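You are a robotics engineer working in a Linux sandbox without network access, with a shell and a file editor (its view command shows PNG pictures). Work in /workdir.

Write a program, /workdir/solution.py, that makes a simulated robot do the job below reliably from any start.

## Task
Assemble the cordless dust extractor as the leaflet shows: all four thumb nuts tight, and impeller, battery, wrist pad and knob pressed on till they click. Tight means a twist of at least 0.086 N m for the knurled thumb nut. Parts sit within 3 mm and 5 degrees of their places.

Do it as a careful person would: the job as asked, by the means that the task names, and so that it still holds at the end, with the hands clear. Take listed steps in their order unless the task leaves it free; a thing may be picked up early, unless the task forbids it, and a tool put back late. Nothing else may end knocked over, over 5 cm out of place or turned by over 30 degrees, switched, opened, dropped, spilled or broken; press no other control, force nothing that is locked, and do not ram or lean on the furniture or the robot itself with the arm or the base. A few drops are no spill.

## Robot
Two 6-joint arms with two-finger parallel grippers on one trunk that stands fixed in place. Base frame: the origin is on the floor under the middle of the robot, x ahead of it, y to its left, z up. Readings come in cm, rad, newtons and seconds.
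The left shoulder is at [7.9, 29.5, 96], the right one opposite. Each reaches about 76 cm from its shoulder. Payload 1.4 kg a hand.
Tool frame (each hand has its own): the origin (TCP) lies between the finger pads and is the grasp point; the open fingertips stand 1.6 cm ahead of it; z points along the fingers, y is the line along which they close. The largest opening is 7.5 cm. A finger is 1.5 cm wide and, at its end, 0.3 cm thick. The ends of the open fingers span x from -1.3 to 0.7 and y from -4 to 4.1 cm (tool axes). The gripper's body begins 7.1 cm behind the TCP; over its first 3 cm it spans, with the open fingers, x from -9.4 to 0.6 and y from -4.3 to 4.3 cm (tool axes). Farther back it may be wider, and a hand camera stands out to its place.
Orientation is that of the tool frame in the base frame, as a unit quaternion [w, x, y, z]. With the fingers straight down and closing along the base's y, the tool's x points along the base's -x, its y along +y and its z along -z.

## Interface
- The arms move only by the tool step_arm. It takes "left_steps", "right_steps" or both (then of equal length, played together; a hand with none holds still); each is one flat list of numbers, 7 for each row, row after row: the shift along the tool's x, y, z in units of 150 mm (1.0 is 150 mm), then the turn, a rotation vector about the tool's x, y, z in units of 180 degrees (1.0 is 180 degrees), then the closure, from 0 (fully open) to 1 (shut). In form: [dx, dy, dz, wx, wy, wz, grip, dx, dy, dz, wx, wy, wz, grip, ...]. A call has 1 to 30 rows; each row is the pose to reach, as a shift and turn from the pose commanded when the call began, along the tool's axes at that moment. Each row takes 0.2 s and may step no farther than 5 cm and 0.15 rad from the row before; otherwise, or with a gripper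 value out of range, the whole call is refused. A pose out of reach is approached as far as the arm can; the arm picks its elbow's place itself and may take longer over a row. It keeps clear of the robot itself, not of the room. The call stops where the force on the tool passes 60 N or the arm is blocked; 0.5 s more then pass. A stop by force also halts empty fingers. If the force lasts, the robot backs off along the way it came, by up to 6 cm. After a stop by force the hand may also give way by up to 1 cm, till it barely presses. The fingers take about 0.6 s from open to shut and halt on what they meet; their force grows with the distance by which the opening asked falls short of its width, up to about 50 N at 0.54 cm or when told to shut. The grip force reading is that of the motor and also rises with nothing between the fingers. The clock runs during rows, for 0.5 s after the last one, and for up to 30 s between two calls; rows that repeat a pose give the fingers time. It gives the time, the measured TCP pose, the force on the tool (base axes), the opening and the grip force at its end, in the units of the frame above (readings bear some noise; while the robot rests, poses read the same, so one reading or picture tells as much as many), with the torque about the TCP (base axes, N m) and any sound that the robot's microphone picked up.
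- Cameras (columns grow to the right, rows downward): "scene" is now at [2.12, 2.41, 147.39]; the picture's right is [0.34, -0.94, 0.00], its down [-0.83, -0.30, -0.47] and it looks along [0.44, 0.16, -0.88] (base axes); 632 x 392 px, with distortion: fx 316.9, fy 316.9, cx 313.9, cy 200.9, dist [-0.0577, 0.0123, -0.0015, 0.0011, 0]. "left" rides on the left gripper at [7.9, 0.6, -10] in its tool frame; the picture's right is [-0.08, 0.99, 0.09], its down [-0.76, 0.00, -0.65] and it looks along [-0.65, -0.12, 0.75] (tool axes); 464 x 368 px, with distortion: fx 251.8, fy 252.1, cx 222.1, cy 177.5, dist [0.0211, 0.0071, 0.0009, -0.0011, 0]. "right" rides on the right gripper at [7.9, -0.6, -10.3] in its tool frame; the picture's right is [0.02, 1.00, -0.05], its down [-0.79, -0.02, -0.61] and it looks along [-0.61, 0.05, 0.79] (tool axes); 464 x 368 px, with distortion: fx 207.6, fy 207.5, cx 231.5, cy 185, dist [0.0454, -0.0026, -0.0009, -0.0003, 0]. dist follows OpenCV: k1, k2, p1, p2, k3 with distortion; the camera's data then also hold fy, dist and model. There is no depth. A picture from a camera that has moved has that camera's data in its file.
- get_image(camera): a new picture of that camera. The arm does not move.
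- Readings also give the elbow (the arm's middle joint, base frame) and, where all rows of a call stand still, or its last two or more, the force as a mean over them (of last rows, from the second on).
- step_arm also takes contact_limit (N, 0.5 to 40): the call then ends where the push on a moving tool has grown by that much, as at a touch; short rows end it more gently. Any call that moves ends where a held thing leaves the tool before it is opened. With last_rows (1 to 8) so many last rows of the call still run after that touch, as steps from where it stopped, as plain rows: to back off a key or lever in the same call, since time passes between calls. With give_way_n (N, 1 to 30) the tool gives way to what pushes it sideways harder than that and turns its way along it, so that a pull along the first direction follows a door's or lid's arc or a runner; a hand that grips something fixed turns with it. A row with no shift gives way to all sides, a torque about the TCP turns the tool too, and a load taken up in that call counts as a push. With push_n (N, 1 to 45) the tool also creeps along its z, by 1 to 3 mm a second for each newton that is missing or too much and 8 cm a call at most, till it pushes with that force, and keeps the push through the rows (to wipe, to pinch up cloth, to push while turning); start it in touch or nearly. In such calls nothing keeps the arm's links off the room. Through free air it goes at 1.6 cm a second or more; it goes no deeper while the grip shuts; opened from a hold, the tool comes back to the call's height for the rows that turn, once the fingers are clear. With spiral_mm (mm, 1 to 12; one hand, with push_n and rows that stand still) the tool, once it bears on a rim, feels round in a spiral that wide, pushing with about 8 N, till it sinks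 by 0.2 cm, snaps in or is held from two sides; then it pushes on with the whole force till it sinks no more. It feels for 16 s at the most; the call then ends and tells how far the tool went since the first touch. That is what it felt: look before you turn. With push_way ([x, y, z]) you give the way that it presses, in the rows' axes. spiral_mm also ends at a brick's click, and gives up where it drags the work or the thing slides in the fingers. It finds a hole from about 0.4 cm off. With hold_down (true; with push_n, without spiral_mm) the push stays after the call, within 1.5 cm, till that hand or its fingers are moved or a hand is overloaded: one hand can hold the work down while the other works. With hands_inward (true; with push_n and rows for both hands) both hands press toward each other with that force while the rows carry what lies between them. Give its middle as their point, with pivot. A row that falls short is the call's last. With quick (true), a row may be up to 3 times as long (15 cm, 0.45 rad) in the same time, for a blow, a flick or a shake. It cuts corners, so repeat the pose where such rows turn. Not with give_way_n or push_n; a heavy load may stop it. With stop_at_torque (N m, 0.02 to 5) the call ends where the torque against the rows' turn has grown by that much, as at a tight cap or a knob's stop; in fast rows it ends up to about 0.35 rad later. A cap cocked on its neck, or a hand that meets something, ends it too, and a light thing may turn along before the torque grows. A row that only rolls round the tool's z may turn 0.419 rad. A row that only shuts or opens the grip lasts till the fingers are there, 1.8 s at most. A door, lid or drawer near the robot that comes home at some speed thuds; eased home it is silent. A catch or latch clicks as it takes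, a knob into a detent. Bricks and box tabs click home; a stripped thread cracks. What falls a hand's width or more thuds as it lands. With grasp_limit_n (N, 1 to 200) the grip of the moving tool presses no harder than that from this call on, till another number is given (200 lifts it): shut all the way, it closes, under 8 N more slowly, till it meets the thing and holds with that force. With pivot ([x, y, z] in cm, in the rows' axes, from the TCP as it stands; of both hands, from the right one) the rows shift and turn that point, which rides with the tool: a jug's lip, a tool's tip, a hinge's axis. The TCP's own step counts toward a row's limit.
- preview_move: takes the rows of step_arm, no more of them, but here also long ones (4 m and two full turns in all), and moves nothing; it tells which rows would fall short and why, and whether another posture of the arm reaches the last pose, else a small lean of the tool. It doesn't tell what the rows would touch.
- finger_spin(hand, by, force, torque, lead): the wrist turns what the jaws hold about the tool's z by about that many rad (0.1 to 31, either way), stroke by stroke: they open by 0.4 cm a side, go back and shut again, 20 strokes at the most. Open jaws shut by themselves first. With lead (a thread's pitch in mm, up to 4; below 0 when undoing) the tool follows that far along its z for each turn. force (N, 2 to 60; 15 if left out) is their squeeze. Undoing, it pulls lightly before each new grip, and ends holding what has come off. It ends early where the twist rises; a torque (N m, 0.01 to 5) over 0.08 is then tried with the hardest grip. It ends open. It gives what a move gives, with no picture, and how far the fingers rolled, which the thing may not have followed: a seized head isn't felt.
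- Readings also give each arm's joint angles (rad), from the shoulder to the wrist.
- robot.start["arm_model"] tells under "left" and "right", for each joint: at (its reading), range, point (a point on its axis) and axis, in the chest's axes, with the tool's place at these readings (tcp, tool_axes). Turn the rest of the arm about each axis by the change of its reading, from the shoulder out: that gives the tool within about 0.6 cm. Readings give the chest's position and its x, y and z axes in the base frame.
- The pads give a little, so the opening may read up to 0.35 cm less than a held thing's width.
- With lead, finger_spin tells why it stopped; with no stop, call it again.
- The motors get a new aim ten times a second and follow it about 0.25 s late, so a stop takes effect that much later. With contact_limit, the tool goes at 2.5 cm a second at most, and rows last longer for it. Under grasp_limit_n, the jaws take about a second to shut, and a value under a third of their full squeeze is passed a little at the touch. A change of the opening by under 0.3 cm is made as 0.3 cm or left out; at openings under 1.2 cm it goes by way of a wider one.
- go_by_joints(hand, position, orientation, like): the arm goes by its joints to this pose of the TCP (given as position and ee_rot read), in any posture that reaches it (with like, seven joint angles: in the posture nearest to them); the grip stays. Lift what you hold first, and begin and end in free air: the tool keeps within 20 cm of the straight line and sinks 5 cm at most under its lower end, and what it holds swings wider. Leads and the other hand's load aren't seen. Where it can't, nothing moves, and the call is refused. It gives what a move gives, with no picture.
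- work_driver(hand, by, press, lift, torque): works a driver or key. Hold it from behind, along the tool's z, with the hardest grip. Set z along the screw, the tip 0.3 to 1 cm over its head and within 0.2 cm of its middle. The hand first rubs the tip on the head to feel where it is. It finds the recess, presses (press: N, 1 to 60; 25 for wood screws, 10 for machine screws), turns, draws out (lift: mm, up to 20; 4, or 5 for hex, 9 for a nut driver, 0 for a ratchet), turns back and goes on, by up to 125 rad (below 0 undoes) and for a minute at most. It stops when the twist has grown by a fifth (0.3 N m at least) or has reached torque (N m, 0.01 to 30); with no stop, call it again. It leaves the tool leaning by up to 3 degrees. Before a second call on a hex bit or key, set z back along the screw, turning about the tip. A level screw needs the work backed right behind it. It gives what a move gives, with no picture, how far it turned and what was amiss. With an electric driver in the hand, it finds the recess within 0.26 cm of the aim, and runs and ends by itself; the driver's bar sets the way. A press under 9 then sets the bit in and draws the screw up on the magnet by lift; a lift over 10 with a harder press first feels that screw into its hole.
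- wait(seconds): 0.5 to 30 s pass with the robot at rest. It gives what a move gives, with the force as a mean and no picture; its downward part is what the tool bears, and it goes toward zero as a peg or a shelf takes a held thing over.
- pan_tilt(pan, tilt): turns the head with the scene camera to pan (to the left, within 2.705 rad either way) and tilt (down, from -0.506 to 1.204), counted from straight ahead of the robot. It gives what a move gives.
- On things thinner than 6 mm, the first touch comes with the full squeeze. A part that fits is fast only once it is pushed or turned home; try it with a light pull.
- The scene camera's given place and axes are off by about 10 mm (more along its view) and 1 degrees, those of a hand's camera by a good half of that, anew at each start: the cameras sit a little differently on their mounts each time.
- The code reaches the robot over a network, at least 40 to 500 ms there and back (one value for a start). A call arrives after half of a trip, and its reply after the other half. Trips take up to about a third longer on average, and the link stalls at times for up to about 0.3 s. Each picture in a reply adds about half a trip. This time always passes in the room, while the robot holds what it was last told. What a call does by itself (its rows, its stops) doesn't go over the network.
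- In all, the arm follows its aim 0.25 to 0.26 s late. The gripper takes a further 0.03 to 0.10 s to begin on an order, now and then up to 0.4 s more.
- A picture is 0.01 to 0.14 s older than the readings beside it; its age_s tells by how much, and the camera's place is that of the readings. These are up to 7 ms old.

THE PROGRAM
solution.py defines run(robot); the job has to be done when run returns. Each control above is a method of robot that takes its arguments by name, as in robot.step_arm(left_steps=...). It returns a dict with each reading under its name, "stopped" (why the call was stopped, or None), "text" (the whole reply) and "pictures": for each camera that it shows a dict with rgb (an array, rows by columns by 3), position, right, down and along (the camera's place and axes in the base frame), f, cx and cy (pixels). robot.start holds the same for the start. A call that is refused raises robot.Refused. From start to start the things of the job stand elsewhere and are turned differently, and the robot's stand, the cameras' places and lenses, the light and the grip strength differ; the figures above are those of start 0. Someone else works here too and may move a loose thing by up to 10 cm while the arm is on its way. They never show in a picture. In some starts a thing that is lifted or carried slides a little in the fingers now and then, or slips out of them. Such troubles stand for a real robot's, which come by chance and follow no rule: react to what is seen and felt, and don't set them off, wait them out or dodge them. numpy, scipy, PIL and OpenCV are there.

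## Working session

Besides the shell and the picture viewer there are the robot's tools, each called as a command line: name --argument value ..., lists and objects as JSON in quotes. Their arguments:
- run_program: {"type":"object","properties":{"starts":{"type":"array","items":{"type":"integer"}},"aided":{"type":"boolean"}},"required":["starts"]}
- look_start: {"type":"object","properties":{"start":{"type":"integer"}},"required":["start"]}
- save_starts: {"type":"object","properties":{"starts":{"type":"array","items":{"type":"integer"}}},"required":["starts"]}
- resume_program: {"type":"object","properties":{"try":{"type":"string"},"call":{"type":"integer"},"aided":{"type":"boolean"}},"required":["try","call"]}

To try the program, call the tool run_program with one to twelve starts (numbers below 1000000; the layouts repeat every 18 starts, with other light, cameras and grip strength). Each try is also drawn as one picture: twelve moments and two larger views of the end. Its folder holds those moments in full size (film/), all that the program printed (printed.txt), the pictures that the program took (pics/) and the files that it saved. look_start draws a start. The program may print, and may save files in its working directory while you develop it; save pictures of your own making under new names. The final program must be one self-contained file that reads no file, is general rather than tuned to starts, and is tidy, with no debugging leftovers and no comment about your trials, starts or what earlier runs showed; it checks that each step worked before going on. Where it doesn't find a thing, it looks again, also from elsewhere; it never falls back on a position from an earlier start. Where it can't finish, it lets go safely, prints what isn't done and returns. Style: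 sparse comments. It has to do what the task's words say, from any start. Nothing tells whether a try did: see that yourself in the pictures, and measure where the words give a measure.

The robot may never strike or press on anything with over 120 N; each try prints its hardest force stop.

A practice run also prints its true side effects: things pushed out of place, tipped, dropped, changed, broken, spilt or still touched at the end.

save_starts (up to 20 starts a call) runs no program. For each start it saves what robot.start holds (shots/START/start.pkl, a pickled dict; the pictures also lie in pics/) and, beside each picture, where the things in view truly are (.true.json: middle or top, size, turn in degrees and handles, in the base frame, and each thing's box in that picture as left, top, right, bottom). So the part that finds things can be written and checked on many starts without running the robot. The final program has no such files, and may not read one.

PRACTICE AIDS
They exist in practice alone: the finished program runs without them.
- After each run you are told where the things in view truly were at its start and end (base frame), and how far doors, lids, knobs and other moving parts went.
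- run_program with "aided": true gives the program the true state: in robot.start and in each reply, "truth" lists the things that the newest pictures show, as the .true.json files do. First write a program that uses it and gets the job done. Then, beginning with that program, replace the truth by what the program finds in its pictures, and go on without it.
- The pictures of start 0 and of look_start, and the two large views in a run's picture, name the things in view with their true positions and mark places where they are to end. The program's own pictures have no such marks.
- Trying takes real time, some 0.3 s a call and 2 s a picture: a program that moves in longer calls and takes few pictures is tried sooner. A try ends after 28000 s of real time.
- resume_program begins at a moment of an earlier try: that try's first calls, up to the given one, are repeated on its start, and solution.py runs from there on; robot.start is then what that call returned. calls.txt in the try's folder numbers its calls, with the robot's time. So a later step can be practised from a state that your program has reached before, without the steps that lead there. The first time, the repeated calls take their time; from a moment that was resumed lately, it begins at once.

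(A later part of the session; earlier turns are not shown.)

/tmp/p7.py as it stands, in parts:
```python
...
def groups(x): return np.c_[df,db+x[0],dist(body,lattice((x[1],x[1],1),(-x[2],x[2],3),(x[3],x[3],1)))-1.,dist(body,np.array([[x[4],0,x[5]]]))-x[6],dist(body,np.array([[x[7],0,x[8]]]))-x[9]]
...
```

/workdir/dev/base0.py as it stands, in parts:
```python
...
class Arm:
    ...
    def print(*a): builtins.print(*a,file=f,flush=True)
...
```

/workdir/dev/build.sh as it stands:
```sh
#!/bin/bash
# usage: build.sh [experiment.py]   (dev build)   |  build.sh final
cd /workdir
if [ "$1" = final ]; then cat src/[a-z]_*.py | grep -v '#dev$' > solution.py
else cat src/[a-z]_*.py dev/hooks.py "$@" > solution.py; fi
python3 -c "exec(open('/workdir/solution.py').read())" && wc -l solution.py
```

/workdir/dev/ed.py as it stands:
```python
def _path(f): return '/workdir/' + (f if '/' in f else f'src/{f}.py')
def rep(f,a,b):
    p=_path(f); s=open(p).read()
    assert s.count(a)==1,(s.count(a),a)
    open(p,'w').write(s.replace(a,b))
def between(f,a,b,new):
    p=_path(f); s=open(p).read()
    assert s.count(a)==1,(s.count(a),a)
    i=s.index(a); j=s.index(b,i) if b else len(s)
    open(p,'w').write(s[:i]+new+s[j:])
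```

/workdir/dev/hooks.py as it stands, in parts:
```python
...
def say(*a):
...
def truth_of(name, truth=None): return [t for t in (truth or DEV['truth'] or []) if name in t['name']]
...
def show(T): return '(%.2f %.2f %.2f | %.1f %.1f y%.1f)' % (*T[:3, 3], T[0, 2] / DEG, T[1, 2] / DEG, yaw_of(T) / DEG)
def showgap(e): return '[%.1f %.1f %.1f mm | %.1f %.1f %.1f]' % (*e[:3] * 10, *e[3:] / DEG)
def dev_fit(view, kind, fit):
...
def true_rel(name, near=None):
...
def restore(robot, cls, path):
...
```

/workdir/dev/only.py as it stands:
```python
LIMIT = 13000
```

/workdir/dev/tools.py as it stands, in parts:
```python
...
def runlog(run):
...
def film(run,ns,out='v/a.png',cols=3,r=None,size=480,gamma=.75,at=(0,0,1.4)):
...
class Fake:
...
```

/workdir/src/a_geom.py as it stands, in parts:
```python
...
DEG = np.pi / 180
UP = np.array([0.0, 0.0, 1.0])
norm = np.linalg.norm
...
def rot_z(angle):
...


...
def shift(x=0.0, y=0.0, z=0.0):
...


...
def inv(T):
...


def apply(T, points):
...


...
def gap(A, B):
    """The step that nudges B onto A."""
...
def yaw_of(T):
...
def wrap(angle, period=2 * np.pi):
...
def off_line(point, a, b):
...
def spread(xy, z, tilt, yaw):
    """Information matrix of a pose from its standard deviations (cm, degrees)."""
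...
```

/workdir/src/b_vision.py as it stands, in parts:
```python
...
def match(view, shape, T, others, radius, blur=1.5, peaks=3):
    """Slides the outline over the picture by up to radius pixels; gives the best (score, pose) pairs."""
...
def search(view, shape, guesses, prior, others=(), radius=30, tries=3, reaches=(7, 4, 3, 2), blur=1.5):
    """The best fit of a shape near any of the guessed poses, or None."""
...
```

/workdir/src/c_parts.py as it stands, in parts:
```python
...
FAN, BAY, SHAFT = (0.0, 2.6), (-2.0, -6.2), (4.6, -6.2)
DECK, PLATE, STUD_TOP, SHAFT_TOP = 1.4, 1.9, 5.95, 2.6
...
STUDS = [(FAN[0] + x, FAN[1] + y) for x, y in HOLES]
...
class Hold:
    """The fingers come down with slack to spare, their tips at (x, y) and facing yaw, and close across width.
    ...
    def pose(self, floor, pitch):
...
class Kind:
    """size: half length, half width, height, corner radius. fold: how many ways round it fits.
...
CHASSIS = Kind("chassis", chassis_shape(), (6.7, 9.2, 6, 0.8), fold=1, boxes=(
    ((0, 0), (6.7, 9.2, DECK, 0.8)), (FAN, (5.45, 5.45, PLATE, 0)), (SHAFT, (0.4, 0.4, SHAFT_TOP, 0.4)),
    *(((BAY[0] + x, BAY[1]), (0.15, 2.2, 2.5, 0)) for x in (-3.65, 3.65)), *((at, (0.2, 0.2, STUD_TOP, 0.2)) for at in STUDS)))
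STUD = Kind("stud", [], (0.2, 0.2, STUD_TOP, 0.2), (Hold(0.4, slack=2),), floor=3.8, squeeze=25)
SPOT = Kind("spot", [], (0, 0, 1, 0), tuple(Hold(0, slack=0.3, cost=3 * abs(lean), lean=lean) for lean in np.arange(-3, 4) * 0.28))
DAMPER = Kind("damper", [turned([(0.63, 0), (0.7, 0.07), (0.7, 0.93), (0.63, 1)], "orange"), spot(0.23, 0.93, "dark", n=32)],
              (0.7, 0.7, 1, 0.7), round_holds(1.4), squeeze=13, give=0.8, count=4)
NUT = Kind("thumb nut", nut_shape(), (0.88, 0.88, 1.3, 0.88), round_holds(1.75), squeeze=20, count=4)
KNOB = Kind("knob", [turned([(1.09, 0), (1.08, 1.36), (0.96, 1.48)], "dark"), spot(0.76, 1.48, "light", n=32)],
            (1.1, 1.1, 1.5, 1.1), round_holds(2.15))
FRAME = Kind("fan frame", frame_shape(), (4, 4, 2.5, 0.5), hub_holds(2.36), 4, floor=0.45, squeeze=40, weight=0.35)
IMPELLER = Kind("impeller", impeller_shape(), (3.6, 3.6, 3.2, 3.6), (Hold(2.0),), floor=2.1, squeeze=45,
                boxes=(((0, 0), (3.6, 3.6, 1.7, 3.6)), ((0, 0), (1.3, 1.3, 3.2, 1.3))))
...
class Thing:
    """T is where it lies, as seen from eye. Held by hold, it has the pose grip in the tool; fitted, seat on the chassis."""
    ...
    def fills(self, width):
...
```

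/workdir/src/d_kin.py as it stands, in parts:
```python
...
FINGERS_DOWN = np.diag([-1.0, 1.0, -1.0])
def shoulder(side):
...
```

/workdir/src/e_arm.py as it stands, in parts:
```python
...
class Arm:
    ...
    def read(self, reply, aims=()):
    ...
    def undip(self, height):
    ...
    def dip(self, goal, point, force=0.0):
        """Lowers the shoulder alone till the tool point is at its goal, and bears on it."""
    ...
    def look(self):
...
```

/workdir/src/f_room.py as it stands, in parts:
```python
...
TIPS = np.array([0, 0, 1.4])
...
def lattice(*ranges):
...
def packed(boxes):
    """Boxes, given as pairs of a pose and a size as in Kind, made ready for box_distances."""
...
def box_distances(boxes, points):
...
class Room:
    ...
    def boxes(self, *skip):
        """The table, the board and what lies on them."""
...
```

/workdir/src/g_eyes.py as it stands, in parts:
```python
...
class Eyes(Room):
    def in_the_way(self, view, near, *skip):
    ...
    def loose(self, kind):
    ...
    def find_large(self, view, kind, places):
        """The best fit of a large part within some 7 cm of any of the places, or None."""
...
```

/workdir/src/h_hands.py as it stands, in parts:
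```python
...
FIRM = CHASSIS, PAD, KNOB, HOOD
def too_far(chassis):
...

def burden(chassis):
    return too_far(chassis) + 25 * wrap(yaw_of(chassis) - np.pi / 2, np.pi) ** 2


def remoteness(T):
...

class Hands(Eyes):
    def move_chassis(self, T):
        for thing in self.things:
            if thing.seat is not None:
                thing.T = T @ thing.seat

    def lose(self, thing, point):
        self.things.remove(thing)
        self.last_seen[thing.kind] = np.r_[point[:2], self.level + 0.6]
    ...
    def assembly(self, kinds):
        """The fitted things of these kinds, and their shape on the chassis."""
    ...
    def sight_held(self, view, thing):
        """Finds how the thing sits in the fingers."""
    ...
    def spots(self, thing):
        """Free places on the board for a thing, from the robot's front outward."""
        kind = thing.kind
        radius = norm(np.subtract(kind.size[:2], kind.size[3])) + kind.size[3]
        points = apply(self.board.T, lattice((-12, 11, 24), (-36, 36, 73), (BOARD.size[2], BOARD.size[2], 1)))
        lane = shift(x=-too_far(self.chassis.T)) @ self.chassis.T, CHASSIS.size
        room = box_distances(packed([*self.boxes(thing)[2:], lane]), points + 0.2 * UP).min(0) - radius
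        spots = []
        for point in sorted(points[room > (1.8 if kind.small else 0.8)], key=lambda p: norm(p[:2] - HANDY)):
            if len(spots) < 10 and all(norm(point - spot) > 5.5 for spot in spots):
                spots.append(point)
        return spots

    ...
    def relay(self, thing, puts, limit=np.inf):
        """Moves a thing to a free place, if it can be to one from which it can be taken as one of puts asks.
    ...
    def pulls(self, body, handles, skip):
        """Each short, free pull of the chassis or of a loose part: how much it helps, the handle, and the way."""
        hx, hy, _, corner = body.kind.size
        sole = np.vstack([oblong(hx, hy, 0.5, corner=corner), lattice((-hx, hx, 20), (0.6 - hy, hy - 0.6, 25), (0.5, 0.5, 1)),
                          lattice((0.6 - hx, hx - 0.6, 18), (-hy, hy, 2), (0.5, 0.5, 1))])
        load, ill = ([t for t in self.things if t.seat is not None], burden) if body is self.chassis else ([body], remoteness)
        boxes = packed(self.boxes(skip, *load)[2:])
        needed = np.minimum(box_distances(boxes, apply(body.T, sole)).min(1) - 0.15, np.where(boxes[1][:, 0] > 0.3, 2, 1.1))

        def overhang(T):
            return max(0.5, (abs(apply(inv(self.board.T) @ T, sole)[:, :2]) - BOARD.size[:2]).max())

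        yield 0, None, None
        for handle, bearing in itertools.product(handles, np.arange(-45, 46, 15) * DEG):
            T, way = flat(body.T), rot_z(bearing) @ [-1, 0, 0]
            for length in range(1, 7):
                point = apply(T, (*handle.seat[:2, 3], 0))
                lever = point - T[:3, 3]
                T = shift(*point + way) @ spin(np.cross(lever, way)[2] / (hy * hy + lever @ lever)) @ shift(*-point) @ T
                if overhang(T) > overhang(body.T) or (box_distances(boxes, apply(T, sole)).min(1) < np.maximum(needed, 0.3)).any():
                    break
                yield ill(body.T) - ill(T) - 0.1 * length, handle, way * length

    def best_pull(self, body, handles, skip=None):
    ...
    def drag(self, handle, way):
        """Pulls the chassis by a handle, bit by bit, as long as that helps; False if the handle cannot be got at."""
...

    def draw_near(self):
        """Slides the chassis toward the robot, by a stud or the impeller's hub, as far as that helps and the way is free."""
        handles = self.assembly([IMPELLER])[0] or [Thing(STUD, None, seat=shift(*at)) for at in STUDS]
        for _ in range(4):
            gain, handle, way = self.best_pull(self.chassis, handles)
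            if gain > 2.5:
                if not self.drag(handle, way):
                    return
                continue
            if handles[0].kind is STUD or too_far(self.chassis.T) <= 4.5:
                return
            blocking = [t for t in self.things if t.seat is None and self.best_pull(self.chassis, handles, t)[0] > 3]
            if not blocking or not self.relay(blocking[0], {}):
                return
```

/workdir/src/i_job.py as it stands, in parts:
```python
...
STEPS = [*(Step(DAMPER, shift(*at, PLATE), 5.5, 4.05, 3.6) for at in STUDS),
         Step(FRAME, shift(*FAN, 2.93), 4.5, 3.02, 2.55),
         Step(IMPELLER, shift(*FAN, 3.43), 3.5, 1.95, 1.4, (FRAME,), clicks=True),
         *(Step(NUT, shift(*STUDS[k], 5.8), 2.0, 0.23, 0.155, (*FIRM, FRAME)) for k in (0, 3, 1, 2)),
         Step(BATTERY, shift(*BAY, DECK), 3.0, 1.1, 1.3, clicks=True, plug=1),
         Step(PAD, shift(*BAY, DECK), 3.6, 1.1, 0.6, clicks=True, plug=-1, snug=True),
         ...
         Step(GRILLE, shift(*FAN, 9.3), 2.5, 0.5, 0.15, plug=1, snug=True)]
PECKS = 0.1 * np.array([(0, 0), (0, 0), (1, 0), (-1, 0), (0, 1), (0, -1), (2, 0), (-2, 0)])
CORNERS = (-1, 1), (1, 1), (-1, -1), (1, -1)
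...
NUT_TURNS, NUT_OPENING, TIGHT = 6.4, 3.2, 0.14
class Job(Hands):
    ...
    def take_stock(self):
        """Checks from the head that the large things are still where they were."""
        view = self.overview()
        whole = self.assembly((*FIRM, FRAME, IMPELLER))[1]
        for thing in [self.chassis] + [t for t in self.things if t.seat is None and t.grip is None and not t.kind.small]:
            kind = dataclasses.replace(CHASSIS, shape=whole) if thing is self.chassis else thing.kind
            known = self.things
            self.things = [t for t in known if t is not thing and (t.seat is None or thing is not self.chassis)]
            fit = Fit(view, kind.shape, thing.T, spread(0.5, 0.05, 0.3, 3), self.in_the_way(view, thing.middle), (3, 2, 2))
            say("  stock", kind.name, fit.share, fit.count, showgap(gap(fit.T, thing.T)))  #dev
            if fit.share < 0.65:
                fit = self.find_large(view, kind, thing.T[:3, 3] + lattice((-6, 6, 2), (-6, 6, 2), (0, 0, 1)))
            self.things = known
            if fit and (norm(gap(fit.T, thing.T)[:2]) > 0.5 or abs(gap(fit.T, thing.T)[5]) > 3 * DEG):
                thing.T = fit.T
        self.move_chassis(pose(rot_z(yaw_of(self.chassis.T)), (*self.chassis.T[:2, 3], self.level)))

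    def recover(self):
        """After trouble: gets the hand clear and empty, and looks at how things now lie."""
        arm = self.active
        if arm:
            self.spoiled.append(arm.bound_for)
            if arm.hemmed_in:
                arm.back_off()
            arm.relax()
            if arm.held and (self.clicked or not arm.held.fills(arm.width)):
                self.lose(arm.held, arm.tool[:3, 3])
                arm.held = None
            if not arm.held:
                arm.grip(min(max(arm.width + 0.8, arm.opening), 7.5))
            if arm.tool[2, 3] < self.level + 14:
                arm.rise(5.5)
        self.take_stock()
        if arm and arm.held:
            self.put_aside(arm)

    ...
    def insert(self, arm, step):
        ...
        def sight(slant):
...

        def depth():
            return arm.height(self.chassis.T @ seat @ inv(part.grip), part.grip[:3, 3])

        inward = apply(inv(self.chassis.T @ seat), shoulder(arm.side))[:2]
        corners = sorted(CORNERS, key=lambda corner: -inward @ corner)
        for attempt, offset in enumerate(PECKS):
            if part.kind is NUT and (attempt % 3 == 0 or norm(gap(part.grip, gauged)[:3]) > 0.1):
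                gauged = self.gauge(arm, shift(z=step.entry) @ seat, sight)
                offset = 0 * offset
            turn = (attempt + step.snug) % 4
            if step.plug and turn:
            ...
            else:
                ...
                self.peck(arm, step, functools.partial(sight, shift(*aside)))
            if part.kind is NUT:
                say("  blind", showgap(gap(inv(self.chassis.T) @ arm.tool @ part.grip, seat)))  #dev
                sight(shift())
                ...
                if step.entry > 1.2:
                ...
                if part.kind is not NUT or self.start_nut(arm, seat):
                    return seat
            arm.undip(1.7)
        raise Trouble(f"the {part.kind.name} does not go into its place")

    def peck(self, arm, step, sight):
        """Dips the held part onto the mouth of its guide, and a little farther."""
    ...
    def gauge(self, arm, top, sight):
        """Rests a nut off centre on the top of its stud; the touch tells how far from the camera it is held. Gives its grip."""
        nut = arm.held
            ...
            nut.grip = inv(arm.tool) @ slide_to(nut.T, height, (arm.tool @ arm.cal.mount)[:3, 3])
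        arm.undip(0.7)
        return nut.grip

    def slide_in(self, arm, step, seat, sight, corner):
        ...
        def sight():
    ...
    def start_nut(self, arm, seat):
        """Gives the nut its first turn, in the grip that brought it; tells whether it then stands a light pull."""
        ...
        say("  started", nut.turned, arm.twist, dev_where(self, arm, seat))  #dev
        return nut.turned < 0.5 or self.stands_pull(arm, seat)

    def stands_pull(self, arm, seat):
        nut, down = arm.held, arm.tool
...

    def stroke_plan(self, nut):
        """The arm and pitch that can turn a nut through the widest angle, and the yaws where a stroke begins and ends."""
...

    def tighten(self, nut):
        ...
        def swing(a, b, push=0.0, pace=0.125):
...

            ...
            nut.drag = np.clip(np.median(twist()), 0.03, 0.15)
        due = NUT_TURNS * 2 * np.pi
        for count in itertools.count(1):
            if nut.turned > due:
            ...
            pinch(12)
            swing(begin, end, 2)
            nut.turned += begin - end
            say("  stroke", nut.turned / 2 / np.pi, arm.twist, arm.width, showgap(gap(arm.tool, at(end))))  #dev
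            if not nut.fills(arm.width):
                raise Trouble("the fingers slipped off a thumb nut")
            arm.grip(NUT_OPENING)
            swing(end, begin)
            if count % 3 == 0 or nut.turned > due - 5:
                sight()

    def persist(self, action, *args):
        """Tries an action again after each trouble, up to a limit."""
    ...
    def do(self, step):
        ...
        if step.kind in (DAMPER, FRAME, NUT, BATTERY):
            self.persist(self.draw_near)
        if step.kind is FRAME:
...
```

```bash
cd /workdir; python3 - <<'E'
exec(open('/workdir/dev/ed.py').read())
between('h_hands','def burden(chassis):','class Hands','''def remoteness(T, easy=60):
    return max(min(norm((T[:3, 3] - shoulder(side))[:2]) for side in (1, -1)) - easy, 0)


def burden(chassis):
    farthest = max(remoteness(chassis @ shift(*at), 53) for at in STUDS)
    aside = max(abs(chassis[1, 3]) - 7, 0)
    return too_far(chassis) + farthest + 0.4 * aside + 25 * wrap(yaw_of(chassis) - np.pi / 2, np.pi) ** 2


''')
rep('h_hands','np.arange(-45, 46, 15) * DEG):','np.arange(-60, 61, 12) * DEG):')
rep('i_job','''                gauged = self.gauge(arm, shift(z=step.entry) @ seat, sight)
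                offset = 0 * offset
''','''                gauged, offset = self.gauge(arm, shift(z=step.entry) @ seat, sight), 0 * offset
                if self.stands_pull(arm, seat, False) and self.start_nut(arm, seat):
                    return seat
''')
rep('i_job','''                    return seat
            arm.undip(1.7)
''','''                    return seat
            elif part.kind is NUT and self.stands_pull(arm, seat, False) and self.start_nut(arm, seat):
                return seat
            arm.undip(1 if part.kind is NUT else 1.7)
''')
rep('i_job','''        arm.undip(0.7)
        return nut.grip
''','''        return nut.grip
''')
rep('i_job','return nut.turned < 0.5 or self.stands_pull(arm, seat)','return nut.turned < 0.5 or self.stands_pull(arm, seat, True)')
between('i_job','    def stands_pull(','    def stroke_plan','''    def stands_pull(self, arm, seat, in_doubt):
        """Whether the held nut stays on its stud when the hand lifts a little; if so, the hand comes down again."""
        nut, down = arm.held, arm.tool
        arm.undip(0.7)
        view = self.look(arm)
        with contextlib.suppress(Trouble):
            self.sight_held(view, nut)
        group, shape = self.assembly((*FIRM, FRAME))
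        fit = search(view, shape, [self.chassis.T], spread(0.5, 0.3, 1.5, 1.5), self.in_the_way(view, nut.middle, *group), 16)
        say("PULL", view.n, showgap(gap(arm.tool, down)), fit.share, off_line(nut.T[:3, 3], fit.eye, (fit.T @ seat)[:3, 3]), true_rel("nut", seat), [t["tilt"] for t in truth_of("chassis")]); dev_fit(view, CHASSIS, fit)  #dev
        stays = off_line(nut.T[:3, 3], fit.eye, (fit.T @ seat)[:3, 3]) < 0.25 if fit and fit.share > 0.5 else in_doubt
        if stays:
            arm.dip(down, TIPS)
        return stays

    def caught(self, arm):
        """Whether what the hand holds is a nut that has caught on a thread."""
        at = inv(self.chassis.T) @ arm.tool @ arm.held.grip
        seats = [step.seat for step in STEPS if step.kind is arm.held.kind is NUT and norm(gap(step.seat, at)[:3]) < 1.2]
        return any(self.stands_pull(arm, seat, True) for seat in seats)

''')
rep('i_job','(self.clicked or not arm.held.fills(arm.width)):','(self.clicked or not arm.held.fills(arm.width) or self.caught(arm)):')
rep('i_job','''            swing(begin, end, 2)
            nut.turned += begin - end
''','''            nut.turned += begin - end
            swing(begin, end, 2)
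            unsteady |= norm(gap(arm.tool, at(end))[:3]) > 0.4
''')
rep('i_job','''            if count % 3 == 0 or nut.turned > due - 5:
                sight()
''','''            if count % 3 == 0 or nut.turned > due - 5 or unsteady or pitch > 0.4:
                unsteady = norm(gap(at(begin), sight())[:2]) > 0.2
''')
rep('i_job','        due = NUT_TURNS * 2 * np.pi\n','        due, unsteady = NUT_TURNS * 2 * np.pi, False\n')
rep('i_job','''lattice((-6, 6, 2), (-6, 6, 2), (0, 0, 1)))
''','''lattice((-6, 6, 2), (-6, 6, 2), (0, 0, 1)))
            if not fit and thing is self.chassis:
                fit = self.find_large(view, kind, thing.T[:3, 3] + lattice((-12, 12, 3), (-24, 24, 5), (0, 0, 1)))
''')
E
grep -h PULL runs/03[45]*/out.txt | awk '{print $(NF-6), $(NF-3)}' | sort -n | tr '\n' ';'; echo; grep -h GAUGE runs/03[45]*/out.txt | sed 's/.*TRUE(//; s/ mm.*//' | awk '{printf "%.1f/%.1f ", sqrt($1*$1+$2*$2), $3}'; cat dev/dryall; dev/dryall 2 10 0 3 15 16
```

```text
TRUE(-0.0 mm;TRUE(-0.0 mm;TRUE(-0.1 mm;TRUE(-0.1 mm;TRUE(-0.1 mm;TRUE(-0.2 mm;TRUE(-0.2 mm;TRUE(-0.2 mm;TRUE(-0.3 mm;TRUE(-0.3 mm;TRUE(-0.3 mm;TRUE(-0.4 mm;TRUE(-0.4 mm;TRUE(-0.4 mm;TRUE(-0.5 mm;TRUE(-0.6 mm;TRUE(-0.6 mm;TRUE(-0.7 mm;TRUE(-0.7 mm;TRUE(-0.7 mm;TRUE(-0.8 mm;TRUE(-0.8 mm;TRUE(-1.0 mm;TRUE(-1.2 mm;TRUE(0.0 mm;TRUE(0.0 mm;TRUE(0.0 mm;TRUE(0.0 mm;TRUE(0.0 mm;TRUE(0.0 mm;TRUE(0.1 mm;TRUE(0.1 mm;TRUE(0.1 mm;TRUE(0.2 mm;TRUE(0.3 mm;TRUE(0.3 mm;TRUE(0.3 mm;TRUE(0.3 mm;TRUE(0.4 mm;TRUE(0.4 mm;TRUE(0.4 mm;TRUE(0.4 mm;TRUE(0.4 mm;TRUE(0.4 mm;TRUE(0.4 mm;TRUE(0.6 mm;TRUE(0.8 mm;TRUE(1.0 mm;
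4.1/-1.3 4.3/-1.3 4.0/-1.3 3.8/-1.3 4.8/-1.3 3.0/-1.3 3.1/-1.3 4.0/-1.3 2.9/-0.3 3.2/-0.3 6.9/-4.3 5.9/-1.3 5.5/-0.3 4.3/-1.3 4.1/-1.3 3.7/-1.3 3.0/-2.3 5.0/-0.3 3.8/-0.3 4.5/-0.3 3.4/-0.3 4.2/-1.3 4.7/-1.3 3.7/-1.3 2.9/-1.3 4.1/-0.3 4.3/-0.3 4.8/-0.3 3.2/-0.3 4.0/-1.3 5.4/-1.3 3.8/-1.3 4.2/-1.3 4.3/-1.3 4.0/-1.3 2.8/-1.3 3.3/-1.3 3.3/-1.3 3.8/-1.3 2.4/-0.3 4.2/-0.3 4.8/-0.3 2.7/-0.3 4.2/-0.3 6.3/-3.3 4.2/-0.3 4.0/-0.3 4.2/-0.3 3.9/-1.3 5.1/-1.3 0.3/-2.3 3.4/-0.3 5.3/-0.3 2.4/-0.3 4.7/-0.3 #!/bin/bash
cd /workdir; export OMP_NUM_THREADS=1 OPENBLAS_NUM_THREADS=1; echo ${@:-$(seq 0 16)} | tr ' ' '\n' | xargs -P2 -n1 python3 dev/dry.py 2>&1 | sort -n | tail -18
0 (46 7 y-92) 43s drag(46 y-92) L15|L20|R20|L30|L25|L20|R30 tL10:2.4|R30 tL20:2.2|L35 tL14:2.4|standup(9) R40* >down L20 tL14:2.4|L20|R33|R25|L11|R30 e0.78|R30
2 (50 -0 y-45) 70s drag(50 y-45) L20|L20|R25|L30|L25|L25|R25 tR20:2.4|R35 tL29:1.4|s10 R30** >down L20 tL20:2.4|s10 R40 pe0.69 >down R24 tR20:2.4|R21|R30|R30|L25|rake(6, array([1.33, 4.  ]), array([-2.93, -0.62]), np.float64(0.0), np.float64(6.9)) R41** >down R29|rake(10, array([-4.4 ,  1.47]), array([-5.87, -1.25]), np.float64(0.8400000000000001), np.float64(14.6)) rake(5, array([-4.4,  4.4]), array([-6.,  0.]), np.float64(0.0), np.float64(8.6)) s8 R35
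3 (45 -5 y79) 48s drag(45 y79) R20|L20|L20|R30|L20|L20|R15 tR10:2.4|R15 tR10:2.4|R15 tR10:2.4|R15 tR14:2.4|L10 >down R24|s8 R5|knob -|L17|R20|R20
10 (49 4 y-85) 28s drag(49 y-85) L20|L25|L25|L30|L30|L25|R30 tL14:2.4|R30 tL29:1.6|L30 tL20:2.0|R30 tR20:2.4|L30|R30|knob -|L20|s12 R40 >down R29 e0.79|R30
15 (44 2 y-94) 69s drag(44 y-94) L15|L25|L15|s15 L0**^ >down R20|L20|L20|L20 tL10:2.4|R20 tR20:2.4|R30 tL20:2.4|R5 tR10:2.4|L5|R15|knob -|L11|R25|R25
16 (45 -0 y88) 56s drag(49 y88) R25|R15|L20|L15|L25|L20|L15 >down drag(45 y88) R15 tR14:2.4|R15 tR14:2.4|R15 tR10:2.4|standup(9) R40* >down L20 tL14:2.4|L30|s9 R25|L29|L15|R25|R30
```

```bash
cd /workdir; python3 - <<'E'
exec(open('/workdir/dev/tools.py').read())
for cp in ('035_start110/cp_s06','033_start82/cp_s06','035_start110/cp_s00'):
    H=restore(Fake(),Job,cp); print(show(H.chassis.T),burden(H.chassis.T),show(inv(H.board.T)@H.chassis.T))
    hs=H.assembly([IMPELLER])[0]+[Thing(STUD, None, seat=shift(*at)) for at in STUDS]
    for skip in [None]+H.loose(KNOB):
        for h in hs:
            g,_,w=H.best_pull(H.chassis,[h],skip); print('  ',skip and 'noknob',h.seat[:2,3],round(g,1),w)
E
```

```text
(51.64 0.88 74.60 | -0.1 -0.1 y-51.8) 26.495895639233282 (-4.89 -1.37 0.93 | -0.2 0.0 y-89.2)
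   None [0.  2.6] 1.7 [-2.01  2.23  0.  ]
   None [-3.58 -0.98] 3.5 [-1.34  1.49  0.  ]
   None [-3.58  6.18] 0 None
   None [ 3.58 -0.98] 3.5 [-1.34  1.49  0.  ]
   None [3.58 6.18] 1.2 [-0.98  0.21  0.  ]
   noknob [0.  2.6] 1.7 [-2.01  2.23  0.  ]
   noknob [-3.58 -0.98] 10.2 [-4.01  4.46  0.  ]
   noknob [-3.58  6.18] 0 None
   noknob [ 3.58 -0.98] 8.9 [-3.35  3.72  0.  ]
   noknob [3.58 6.18] 1.2 [-0.98  0.21  0.  ]
(55.42 4.48 74.57 | 0.0 0.1 y-84.3) 23.00479834934304 (0.28 0.05 0.99 | 0.0 0.1 y-90.0)
   None [0.  2.6] 0 None
   None [-3.58 -0.98] 0 None
   None [-3.58  6.18] 0 None
   None [ 3.58 -0.98] 0 None
   None [3.58 6.18] 0 None
   noknob [0.  2.6] 10.6 [-5.87  1.25  0.  ]
   noknob [-3.58 -0.98] 8.9 [-5.48  2.44  0.  ]
   noknob [-3.58  6.18] 8.1 [-5.48 -2.44  0.  ]
   noknob [ 3.58 -0.98] 9.3 [-5.87  1.25  0.  ]
   noknob [3.58 6.18] 11.0 [-5.87  1.25  0.  ]
(53.15 1.94 74.57 | 0.0 0.0 y-45.3) 32.27905114864653 (-3.04 -1.44 0.90 | 0.0 0.0 y-82.7)
   None [-3.58 -0.98] 0 None
   None [-3.58  6.18] 0 None
   None [ 3.58 -0.98] 6.2 [-2.43 -1.76  0.  ]
   None [3.58 6.18] 5.5 [-1.5 -2.6  0. ]
   noknob [-3.58 -0.98] 0 None
   noknob [-3.58  6.18] 0 None
   noknob [ 3.58 -0.98] 6.2 [-2.43 -1.76  0.  ]
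   noknob [3.58 6.18] 5.5 [-1.5 -2.6  0. ]
```

```bash
cd /workdir; python3 - <<'E'
exec(open('/workdir/dev/ed.py').read())
rep('h_hands','''    def draw_near(self):
        """Slides the chassis toward the robot, by a stud or the impeller's hub, as far as that helps and the way is free."""''','''    def draw_near(self, clear_way):
        """Slides the chassis toward the robot, by a stud or the impeller's hub, as far as that helps and the way is free."""''')
rep('h_hands','if handles[0].kind is STUD or too_far(self.chassis.T) <= 4.5:','if not clear_way or too_far(self.chassis.T) <= 4.5:')
rep('h_hands','''            blocking = [t for t in self.things if t.seat is None and self.best_pull(self.chassis, handles, t)[0] > 3]
''','''            blocking = [t for t in self.things if t.seat is None and t.kind not in (FRAME, IMPELLER)
                        and self.best_pull(self.chassis, handles, t)[0] > 3]
''')
rep('h_hands','''        lane = shift(x=-too_far(self.chassis.T)) @ self.chassis.T, CHASSIS.size
        room = box_distances(packed([*self.boxes(thing)[2:], lane]), points + 0.2 * UP).min(0) - radius
''','''        lanes = [(shift(*rot_z(bearing) @ [-too_far(self.chassis.T), 0, 0]) @ self.chassis.T, CHASSIS.size) for bearing in (-0.7, 0, 0.7)]
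        room = box_distances(packed([*self.boxes(thing)[2:], *lanes]), points + 0.2 * UP).min(0) - radius
''')
rep('h_hands','return max(0.5, (abs(apply(inv(self.board.T) @ T, sole)','return max(0.9, (abs(apply(inv(self.board.T) @ T, sole)')
rep('i_job','self.persist(self.draw_near)','self.persist(self.draw_near, step.kind is not DAMPER)')
E
grep -n "draw_near" dev/dry.py; dev/dryall 2 10 16 0| cut -c1-330
```

```text
0 (46 7 y-92) 44s drag(46 y-92) L15|L20|R20|L30|L25|L20|R30 tL10:2.4|R30 tL20:2.2|L35 tL14:2.4|standup(9) R40* >down L20 tL14:2.4|L20|R33|R25|L11|R30 e0.78|R30
2 (50 -0 y-45) 74s drag(50 y-45) L20|L20|R25|L30|L25|L25|R25 tR20:2.4|R35 tL29:1.4|s10 R30** >down L20 tL20:2.4|s10 R40 pe0.69 >down R24 tR20:2.4|R21|R30|R30|L25|rake(6, array([1.33, 4.  ]), array([-2.93, -0.62]), np.float64(0.0), np.float64(6.9)) R41** >down R29|rake(10, array([-4.4 ,  1.47]), array([-5.87, -1.25]), np.float64(
10 (49 2 y-85) 30s drag(49 y-85) L20|L25|L25|L30|L30|L25|R25 tL14:2.4|R30 tR29:1.8|L30 tL25:2.2|R10 tR20:2.4|L30|R30|knob -|L20|s12 R40 >down R29|R30
16 (44 -3 y88) 56s drag(49 y88) R25|R15|L20|L15|R15 >down drag(44 y88) L25|L20|R15 tR10:2.4|R15 tR10:2.4|R10 tR10:2.4|standup(9) R40* >down R20 tR14:2.4|L30 e0.73|s9 R25|L29|L15|R25|R30
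```

```bash
cd /workdir; python3 - <<'E'
exec(open('/workdir/dev/ed.py').read())
rep('c_parts','SPOT = Kind(','PIN = Kind("knob\'s shaft", [], (0.3, 0.3, SHAFT_TOP, 0.3), (Hold(0.6, slack=1.6),), floor=1.7, squeeze=25)\nSPOT = Kind(')
between('h_hands','    def draw_near(',None,'''    def draw_near(self, clear_way):
        """Slides the chassis toward the robot, by a stud or the impeller's hub, as far as that helps and the way is free."""
        for _ in range(6):
            handles = self.assembly([IMPELLER])[0] or [Thing(STUD, None, seat=shift(*at)) for at in STUDS]
            urgent = clear_way and too_far(self.chassis.T) > 4.5
            handles += [Thing(PIN, None, seat=shift(*SHAFT))] * bool(urgent)
            gain, handle, way = self.best_pull(self.chassis, handles)
            if gain > 2.5:
                if not self.drag(handle, way):
                    return
                continue
            blocking = [t for t in self.things if urgent and t.seat is None and t.kind not in (FRAME, IMPELLER)
                        and self.best_pull(self.chassis, handles, t)[0] > 3]
            if not blocking or not self.relay(blocking[0], {}):
                return

''')
E
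dev/dryall 2 10 | cut -c1-330; tail -3 src/h_hands.py | cat -A | cut -c1-60; head -3 src/i_job.py | cat -A | cut -c1-60
```

```text
2 (47 1 y-45) 73s drag(50 y-45) L20|L20|R25|L30|L25|L25|drag(47 y-45) R25 tR14:2.4|R30 tL25:1.8|s9 R30** >down L20 tL14:2.4|s10 R40 pe0.69 >down R19 tR20:2.4|R21|R30|R15|L20|rake(10, array([1.33, 1.33]), array([-4.89,  1.04]), np.float64(-0.28), np.float64(6.9)) s15 R40 pe0.59 >down short0.8 R29 short1.0|rake(10, array([-4.4 ,  
10 (49 2 y-85) 30s drag(49 y-85) L20|L25|L25|L30|L30|L25|R25 tL14:2.4|R30 tR29:1.8|L30 tL25:2.2|R10 tR20:2.4|L30|R30|knob -|L20|s12 R40 >down R29|R30
            if not blocking or not self.relay(blocking[0], {
                return$
$
$
# ----------------------------------------------------------
$
```

```bash
cd /workdir; W=150 dev/lg 035_start123 272 510 'PICK|held|loose|TROUBLE|gripped|dipped|PECK|CONFIRM|STAND|small'; dev/tr 035_start123 damper 272 520 .35 | tail -9
```

```text
 272.4 CONFIRM 47 damper (0.78, 42, 0.02, 0.0) TRUE(-0.9 0.1 0 y26 t0)
 272.4 PICK damper right (27.72 18.93 73.83 | 0 0 y0.1) pitch 0.01 0.0
 310.2 loose 48 damper (0.89, 64, '[1.5 -0.8 -0.9 | 0 0 0.0]')
 317.0 loose 49 damper (0.96, 69, '[1.5 1.1 1.7 | 0 0.0 -0.0]')
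 323.6 dipped [-1.1 -1.5 -0.6 | -0.4 0.3 0.0]
 325.9 gripped 1.23 9.9 [0.2 0.4 0 | 0.1 0 0.0]
 343.3 PICK damper right (43.68 -12.41 74.77 | 1.1 0.5 y179.5) pitch 23.81 0.0
 348.7 loose 50 damper (1.0, 44, '[-0.1 0.7 0.6 | 0 0 0.0]')
 352.3 loose 51 damper (1.0, 44, '[0.4 -0.1 1.0 | 0 0 -0.0]')
 354.6 dipped [-0.4 -0.8 -0.4 | -0.1 -0.1 -0.0]
 356.7 gripped 1.27 10.1 [0.3 0 0.0 | 0 -0.1 -0.0]
 361.4 held 52 damper 0.86 24 [0.1 0.3 1.7 | 2.1 2.8 -0.8]
 372.5 held 53 damper 0.81 22 [0 0.2 0 | 0 0 0.0]
 377.0 PECK 0 height 3.39 [0.8 0.1 33.9 | 0 -0.2 0.1] TRUE(3.3 -3.4 35.0 y-98 t25)
 384.4 CONFIRM 55 damper (0.23, 12, 0.43, 0.0) TRUE(3.3 -4.4 30.0 y-115 t72)
 391.7 CONFIRM 56 damper (0.44, 31, 0.55, 0.0) TRUE(3.3 -4.4 30.0 y-115 t72)
 391.7 CONFIRM 57 damper (0.26, 18, 0.5, 0.0) TRUE(3.3 -4.4 30.0 y-115 t72)
 391.7 TROUBLE the damper does not sit in its place
 412.9 CONFIRM 59 damper (0.34, 24, 0.48, 0.0) TRUE(3.3 -4.4 30.0 y-115 t72)
 412.9 CONFIRM 60 damper (0.34, 24, 0.47, 0.0) TRUE(3.3 -4.4 30.0 y-115 t72)
 421.9 small damper 0.09 0.68 (38.23 8.29 76.92 | -55.3 -15.0 y-164.9) True
 458.5 small damper 0.13 0.68 (27.25 5.01 77.15 | 40.9 40.1 y44.4) True
 466.4 small damper 0.13 0.66 (26.76 7.71 77.15 | 0.5 -57.3 y-89.5) True
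 493.8 small damper 0.27 0.7 (52.67 2.70 77.41 | 55.9 -12.8 y-12.9) True
 493.8 STAND UP 10.7 90.0 [-12.87 40. 270. -35. ]
 493.8 PICK damper right (52.67 2.70 77.41 | 55.9 -12.8 y-12.9) pitch 40.0 1
 506.0 loose 78 damper (0.18, 5, '[-3.5 6.5 -5.8 | 0 0 0.1]')
 506.0 TROUBLE the damper is not where it was
272 47 left put damper [43.6, -1.0, 77.6] y -63.0 t 0
272 47 left put damper [27.3, 17.8, 74.8] y -11.0 t 0
272 47 left put damper [50.6, 6.2, 77.6] y -24.0 t 0
349 50 right pick damper [42.9, -13.5, 75.7] y 166.0 t 0
361 52 right put damper [50.5, -1.1, 83.2] y 168.0 t 1
372 53 right put damper [50.6, -1.1, 82.2] y 169.0 t 5
377 54 right put damper [50.4, -1.3, 81.5] y 173.0 t 25
384 55 right put damper [50.3, -1.2, 81.1] y 156.0 t 72
517 79 scene pick damper [49.5, -2.1, 77.6] y 57.0 t 180
```

```bash
cd /workdir; W=150 dev/lg 035_start123 357 378 'held|base|line_up|PECK'; python3 - <<'E'
exec(open('/workdir/dev/tools.py').read())
film('035_start123',[51,52,53,54],cols=4,r=45,size=360)
E
```

```text
 361.4 held 52 damper 0.86 24 [0.1 0.3 1.7 | 2.1 2.8 -0.8]
 361.4 base 52 1.0 158 [-0.3 -0.6 -0.6 | -0.1 -0.1 -0.0]
 361.4 line_up [2.8 2.3 0 | 4.2 -2.6 0.5] height 1.38 elbow 1.16
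 372.5 held 53 damper 0.81 22 [0 0.2 0 | 0 0 0.0]
 372.5 base 53 1.0 159 [-0.1 0.7 0.4 | -0.1 -0.1 -0.4]
 372.5 line_up [-0.7 0.1 0 | 0.1 -0.1 -0.4] height 0.44 elbow 1.29
 377.0 PECK 0 height 3.39 [0.8 0.1 33.9 | 0 -0.2 0.1] TRUE(3.3 -3.4 35.0 y-98 t25)
```

View /workdir/v/a.png

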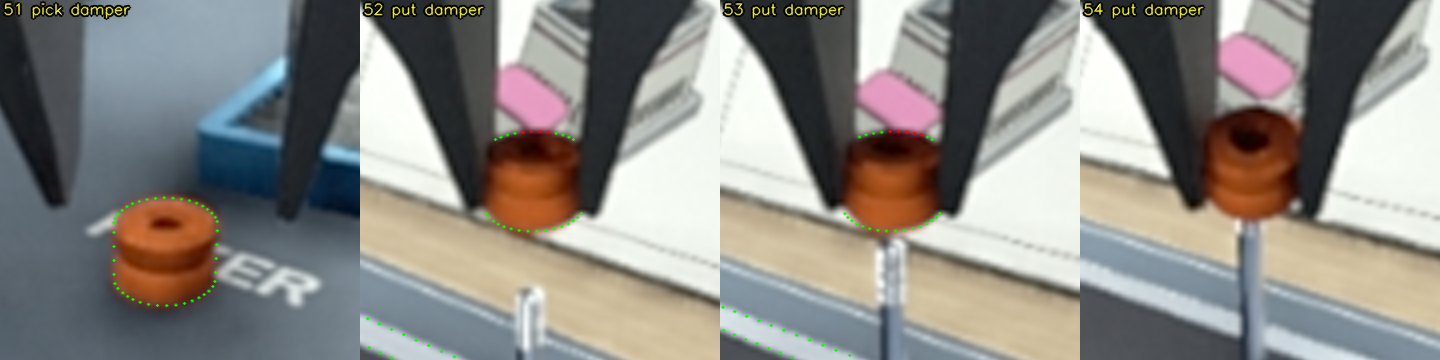

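```bash
cd /workdir; python3 - <<'E'
exec(open('/workdir/dev/tools.py').read())
import re,collections
S=collections.defaultdict(list)
for f in sorted(glob.glob('/workdir/runs/03[345]*/out.txt')):
    run=f.split('/')[3]; txt=open(f).read()
    if 'PECK' not in txt or '111' in run: continue
    V=[d for d in runlog(run) if d['kind']=='view' and 'tool' in d and d['truth']]
    for l in txt.splitlines():
        m=re.match(r'\s*([\d.]+) PECK (\d) height (\S+) \[(\S+) (\S+) .*TRUE\((\S+) (\S+) (\S+)',l)
        if not m: continue
        t,k,h,bx,by,tx,ty,tz=map(float,m.groups()); d=min(V,key=lambda d:abs(d['clock']-t)); c=truth_of('chassis',d['truth'])
        if not c: continue
        e=rot_z(c[0]['yaw']*DEG-yaw_of(d['tool']@pose(FINGERS_DOWN)))@[tx-bx,ty-by,0]; S[d['tag']].append((k,e[0],e[1],tz-h*10))
for tag,r in S.items():
    r=np.array(r); print(tag,len(r),'retries',(r[:,0]>0).sum(),'med',np.median(r[:,1:],0).round(1),'p80',np.percentile(abs(r[:,1:]),80,axis=0).round(1),'max',abs(r[:,1:]).max(0).round(1))
E
```

```text
put damper 109 retries 25 med [-0.4 -0.2 -0.3] p80 [1.7 1.2 1.2] max [7.2 2.5 2.9]
put fan frame 21 retries 0 med [ 0.3  0.1 -0.7] p80 [0.8 0.8 1.4] max [2.3 1.3 2.6]
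put impeller 20 retries 0 med [ 1.1 -0.  -2.2] p80 [1.8 0.8 2.6] max [2.7 1.  3.4]
put thumb nut 87 retries 10 med [ 0.1  0.1 -0.9] p80 [1.  0.8 1.1] max [5.8 1.6 5. ]
put battery 18 retries 0 med [ 0.7  0.2 -1. ] p80 [2.  0.7 1.5] max [2.6 1.3 2.3]
put wrist pad 23 retries 7 med [ 1.3 -0.4 -0.1] p80 [2.1 0.9 0.8] max [3.6 1.9 4.1]
put knob 7 retries 3 med [-1.9  0.4  1.3] p80 [3.6 0.5 1.7] max [4.1 1.1 2.8]
put hood 8 retries 0 med [ 0.8 -0.6  0.3] p80 [1.1 1.1 1.2] max [1.5 1.4 1.5]
put filter 8 retries 0 med [ 0.5  0.2 -2. ] p80 [1.  0.9 2.7] max [1.4 1.5 3. ]
put grille 10 retries 2 med [ 0.3 -0.6 -0.5] p80 [1.2 1.4 2.2] max [2.4 1.7 3.2]
```

```bash
cd /workdir; python3 - <<'E'
exec(open('/workdir/dev/ed.py').read())
rep('i_job','[(0, 0), (0, 0), (1, 0), (-1, 0), (0, 1), (0, -1), (2, 0), (-2, 0)]','[(0, 0), (0, 0), (1.2, 0), (-1.2, 0), (2.5, 0), (-2.5, 0), (0, 1), (0, -1)]')
rep('i_job','''            if part.kind is NUT:
                say("  blind"''','''            if part.kind.small:
                say("  blind"''')
E
dev/dryall 3 9 | cut -c1-250; dev/build.sh dev/full.py dev/only.py; cp -r src snaps/src_036
```

```text
3 (45 -5 y79) 47s drag(45 y79) R20|L20|L20|R30|L20|L20|R15 tR10:2.4|R15 tR10:2.4|R15 tR10:2.4|R15 tR14:2.4|L10 >down R30|s8 R5|knob -|L17|R20|R20
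9 (40 1 y-94) 57s L15|L15|L15|R25|L15|L15|R15 tR14:2.4|R15 tR14:2.4|standup(33) R10**^ >down standup(9) R40* >down L20 tL14:2.4|-|L5|R10|R25|L15|R10|R20
2506 solution.py
```

```bash
cd /workdir; ls; cat dev/only.py; wc -l src/*.py solution.py; free -m
```

```text
dev
pics
runs
shots
snaps
solution.py
src
start0
v
LIMIT = 13000
   101 src/a_geom.py
   290 src/b_vision.py
   218 src/c_parts.py
   154 src/d_kin.py
   246 src/e_arm.py
   183 src/f_room.py
   318 src/g_eyes.py
   440 src/h_hands.py
   463 src/i_job.py
    14 src/z_main.py
  2506 solution.py
  4933 total
               total        used        free      shared  buff/cache   available
Mem:            3984         348        2541          13        1334        3635
Swap:              0           0           0
```

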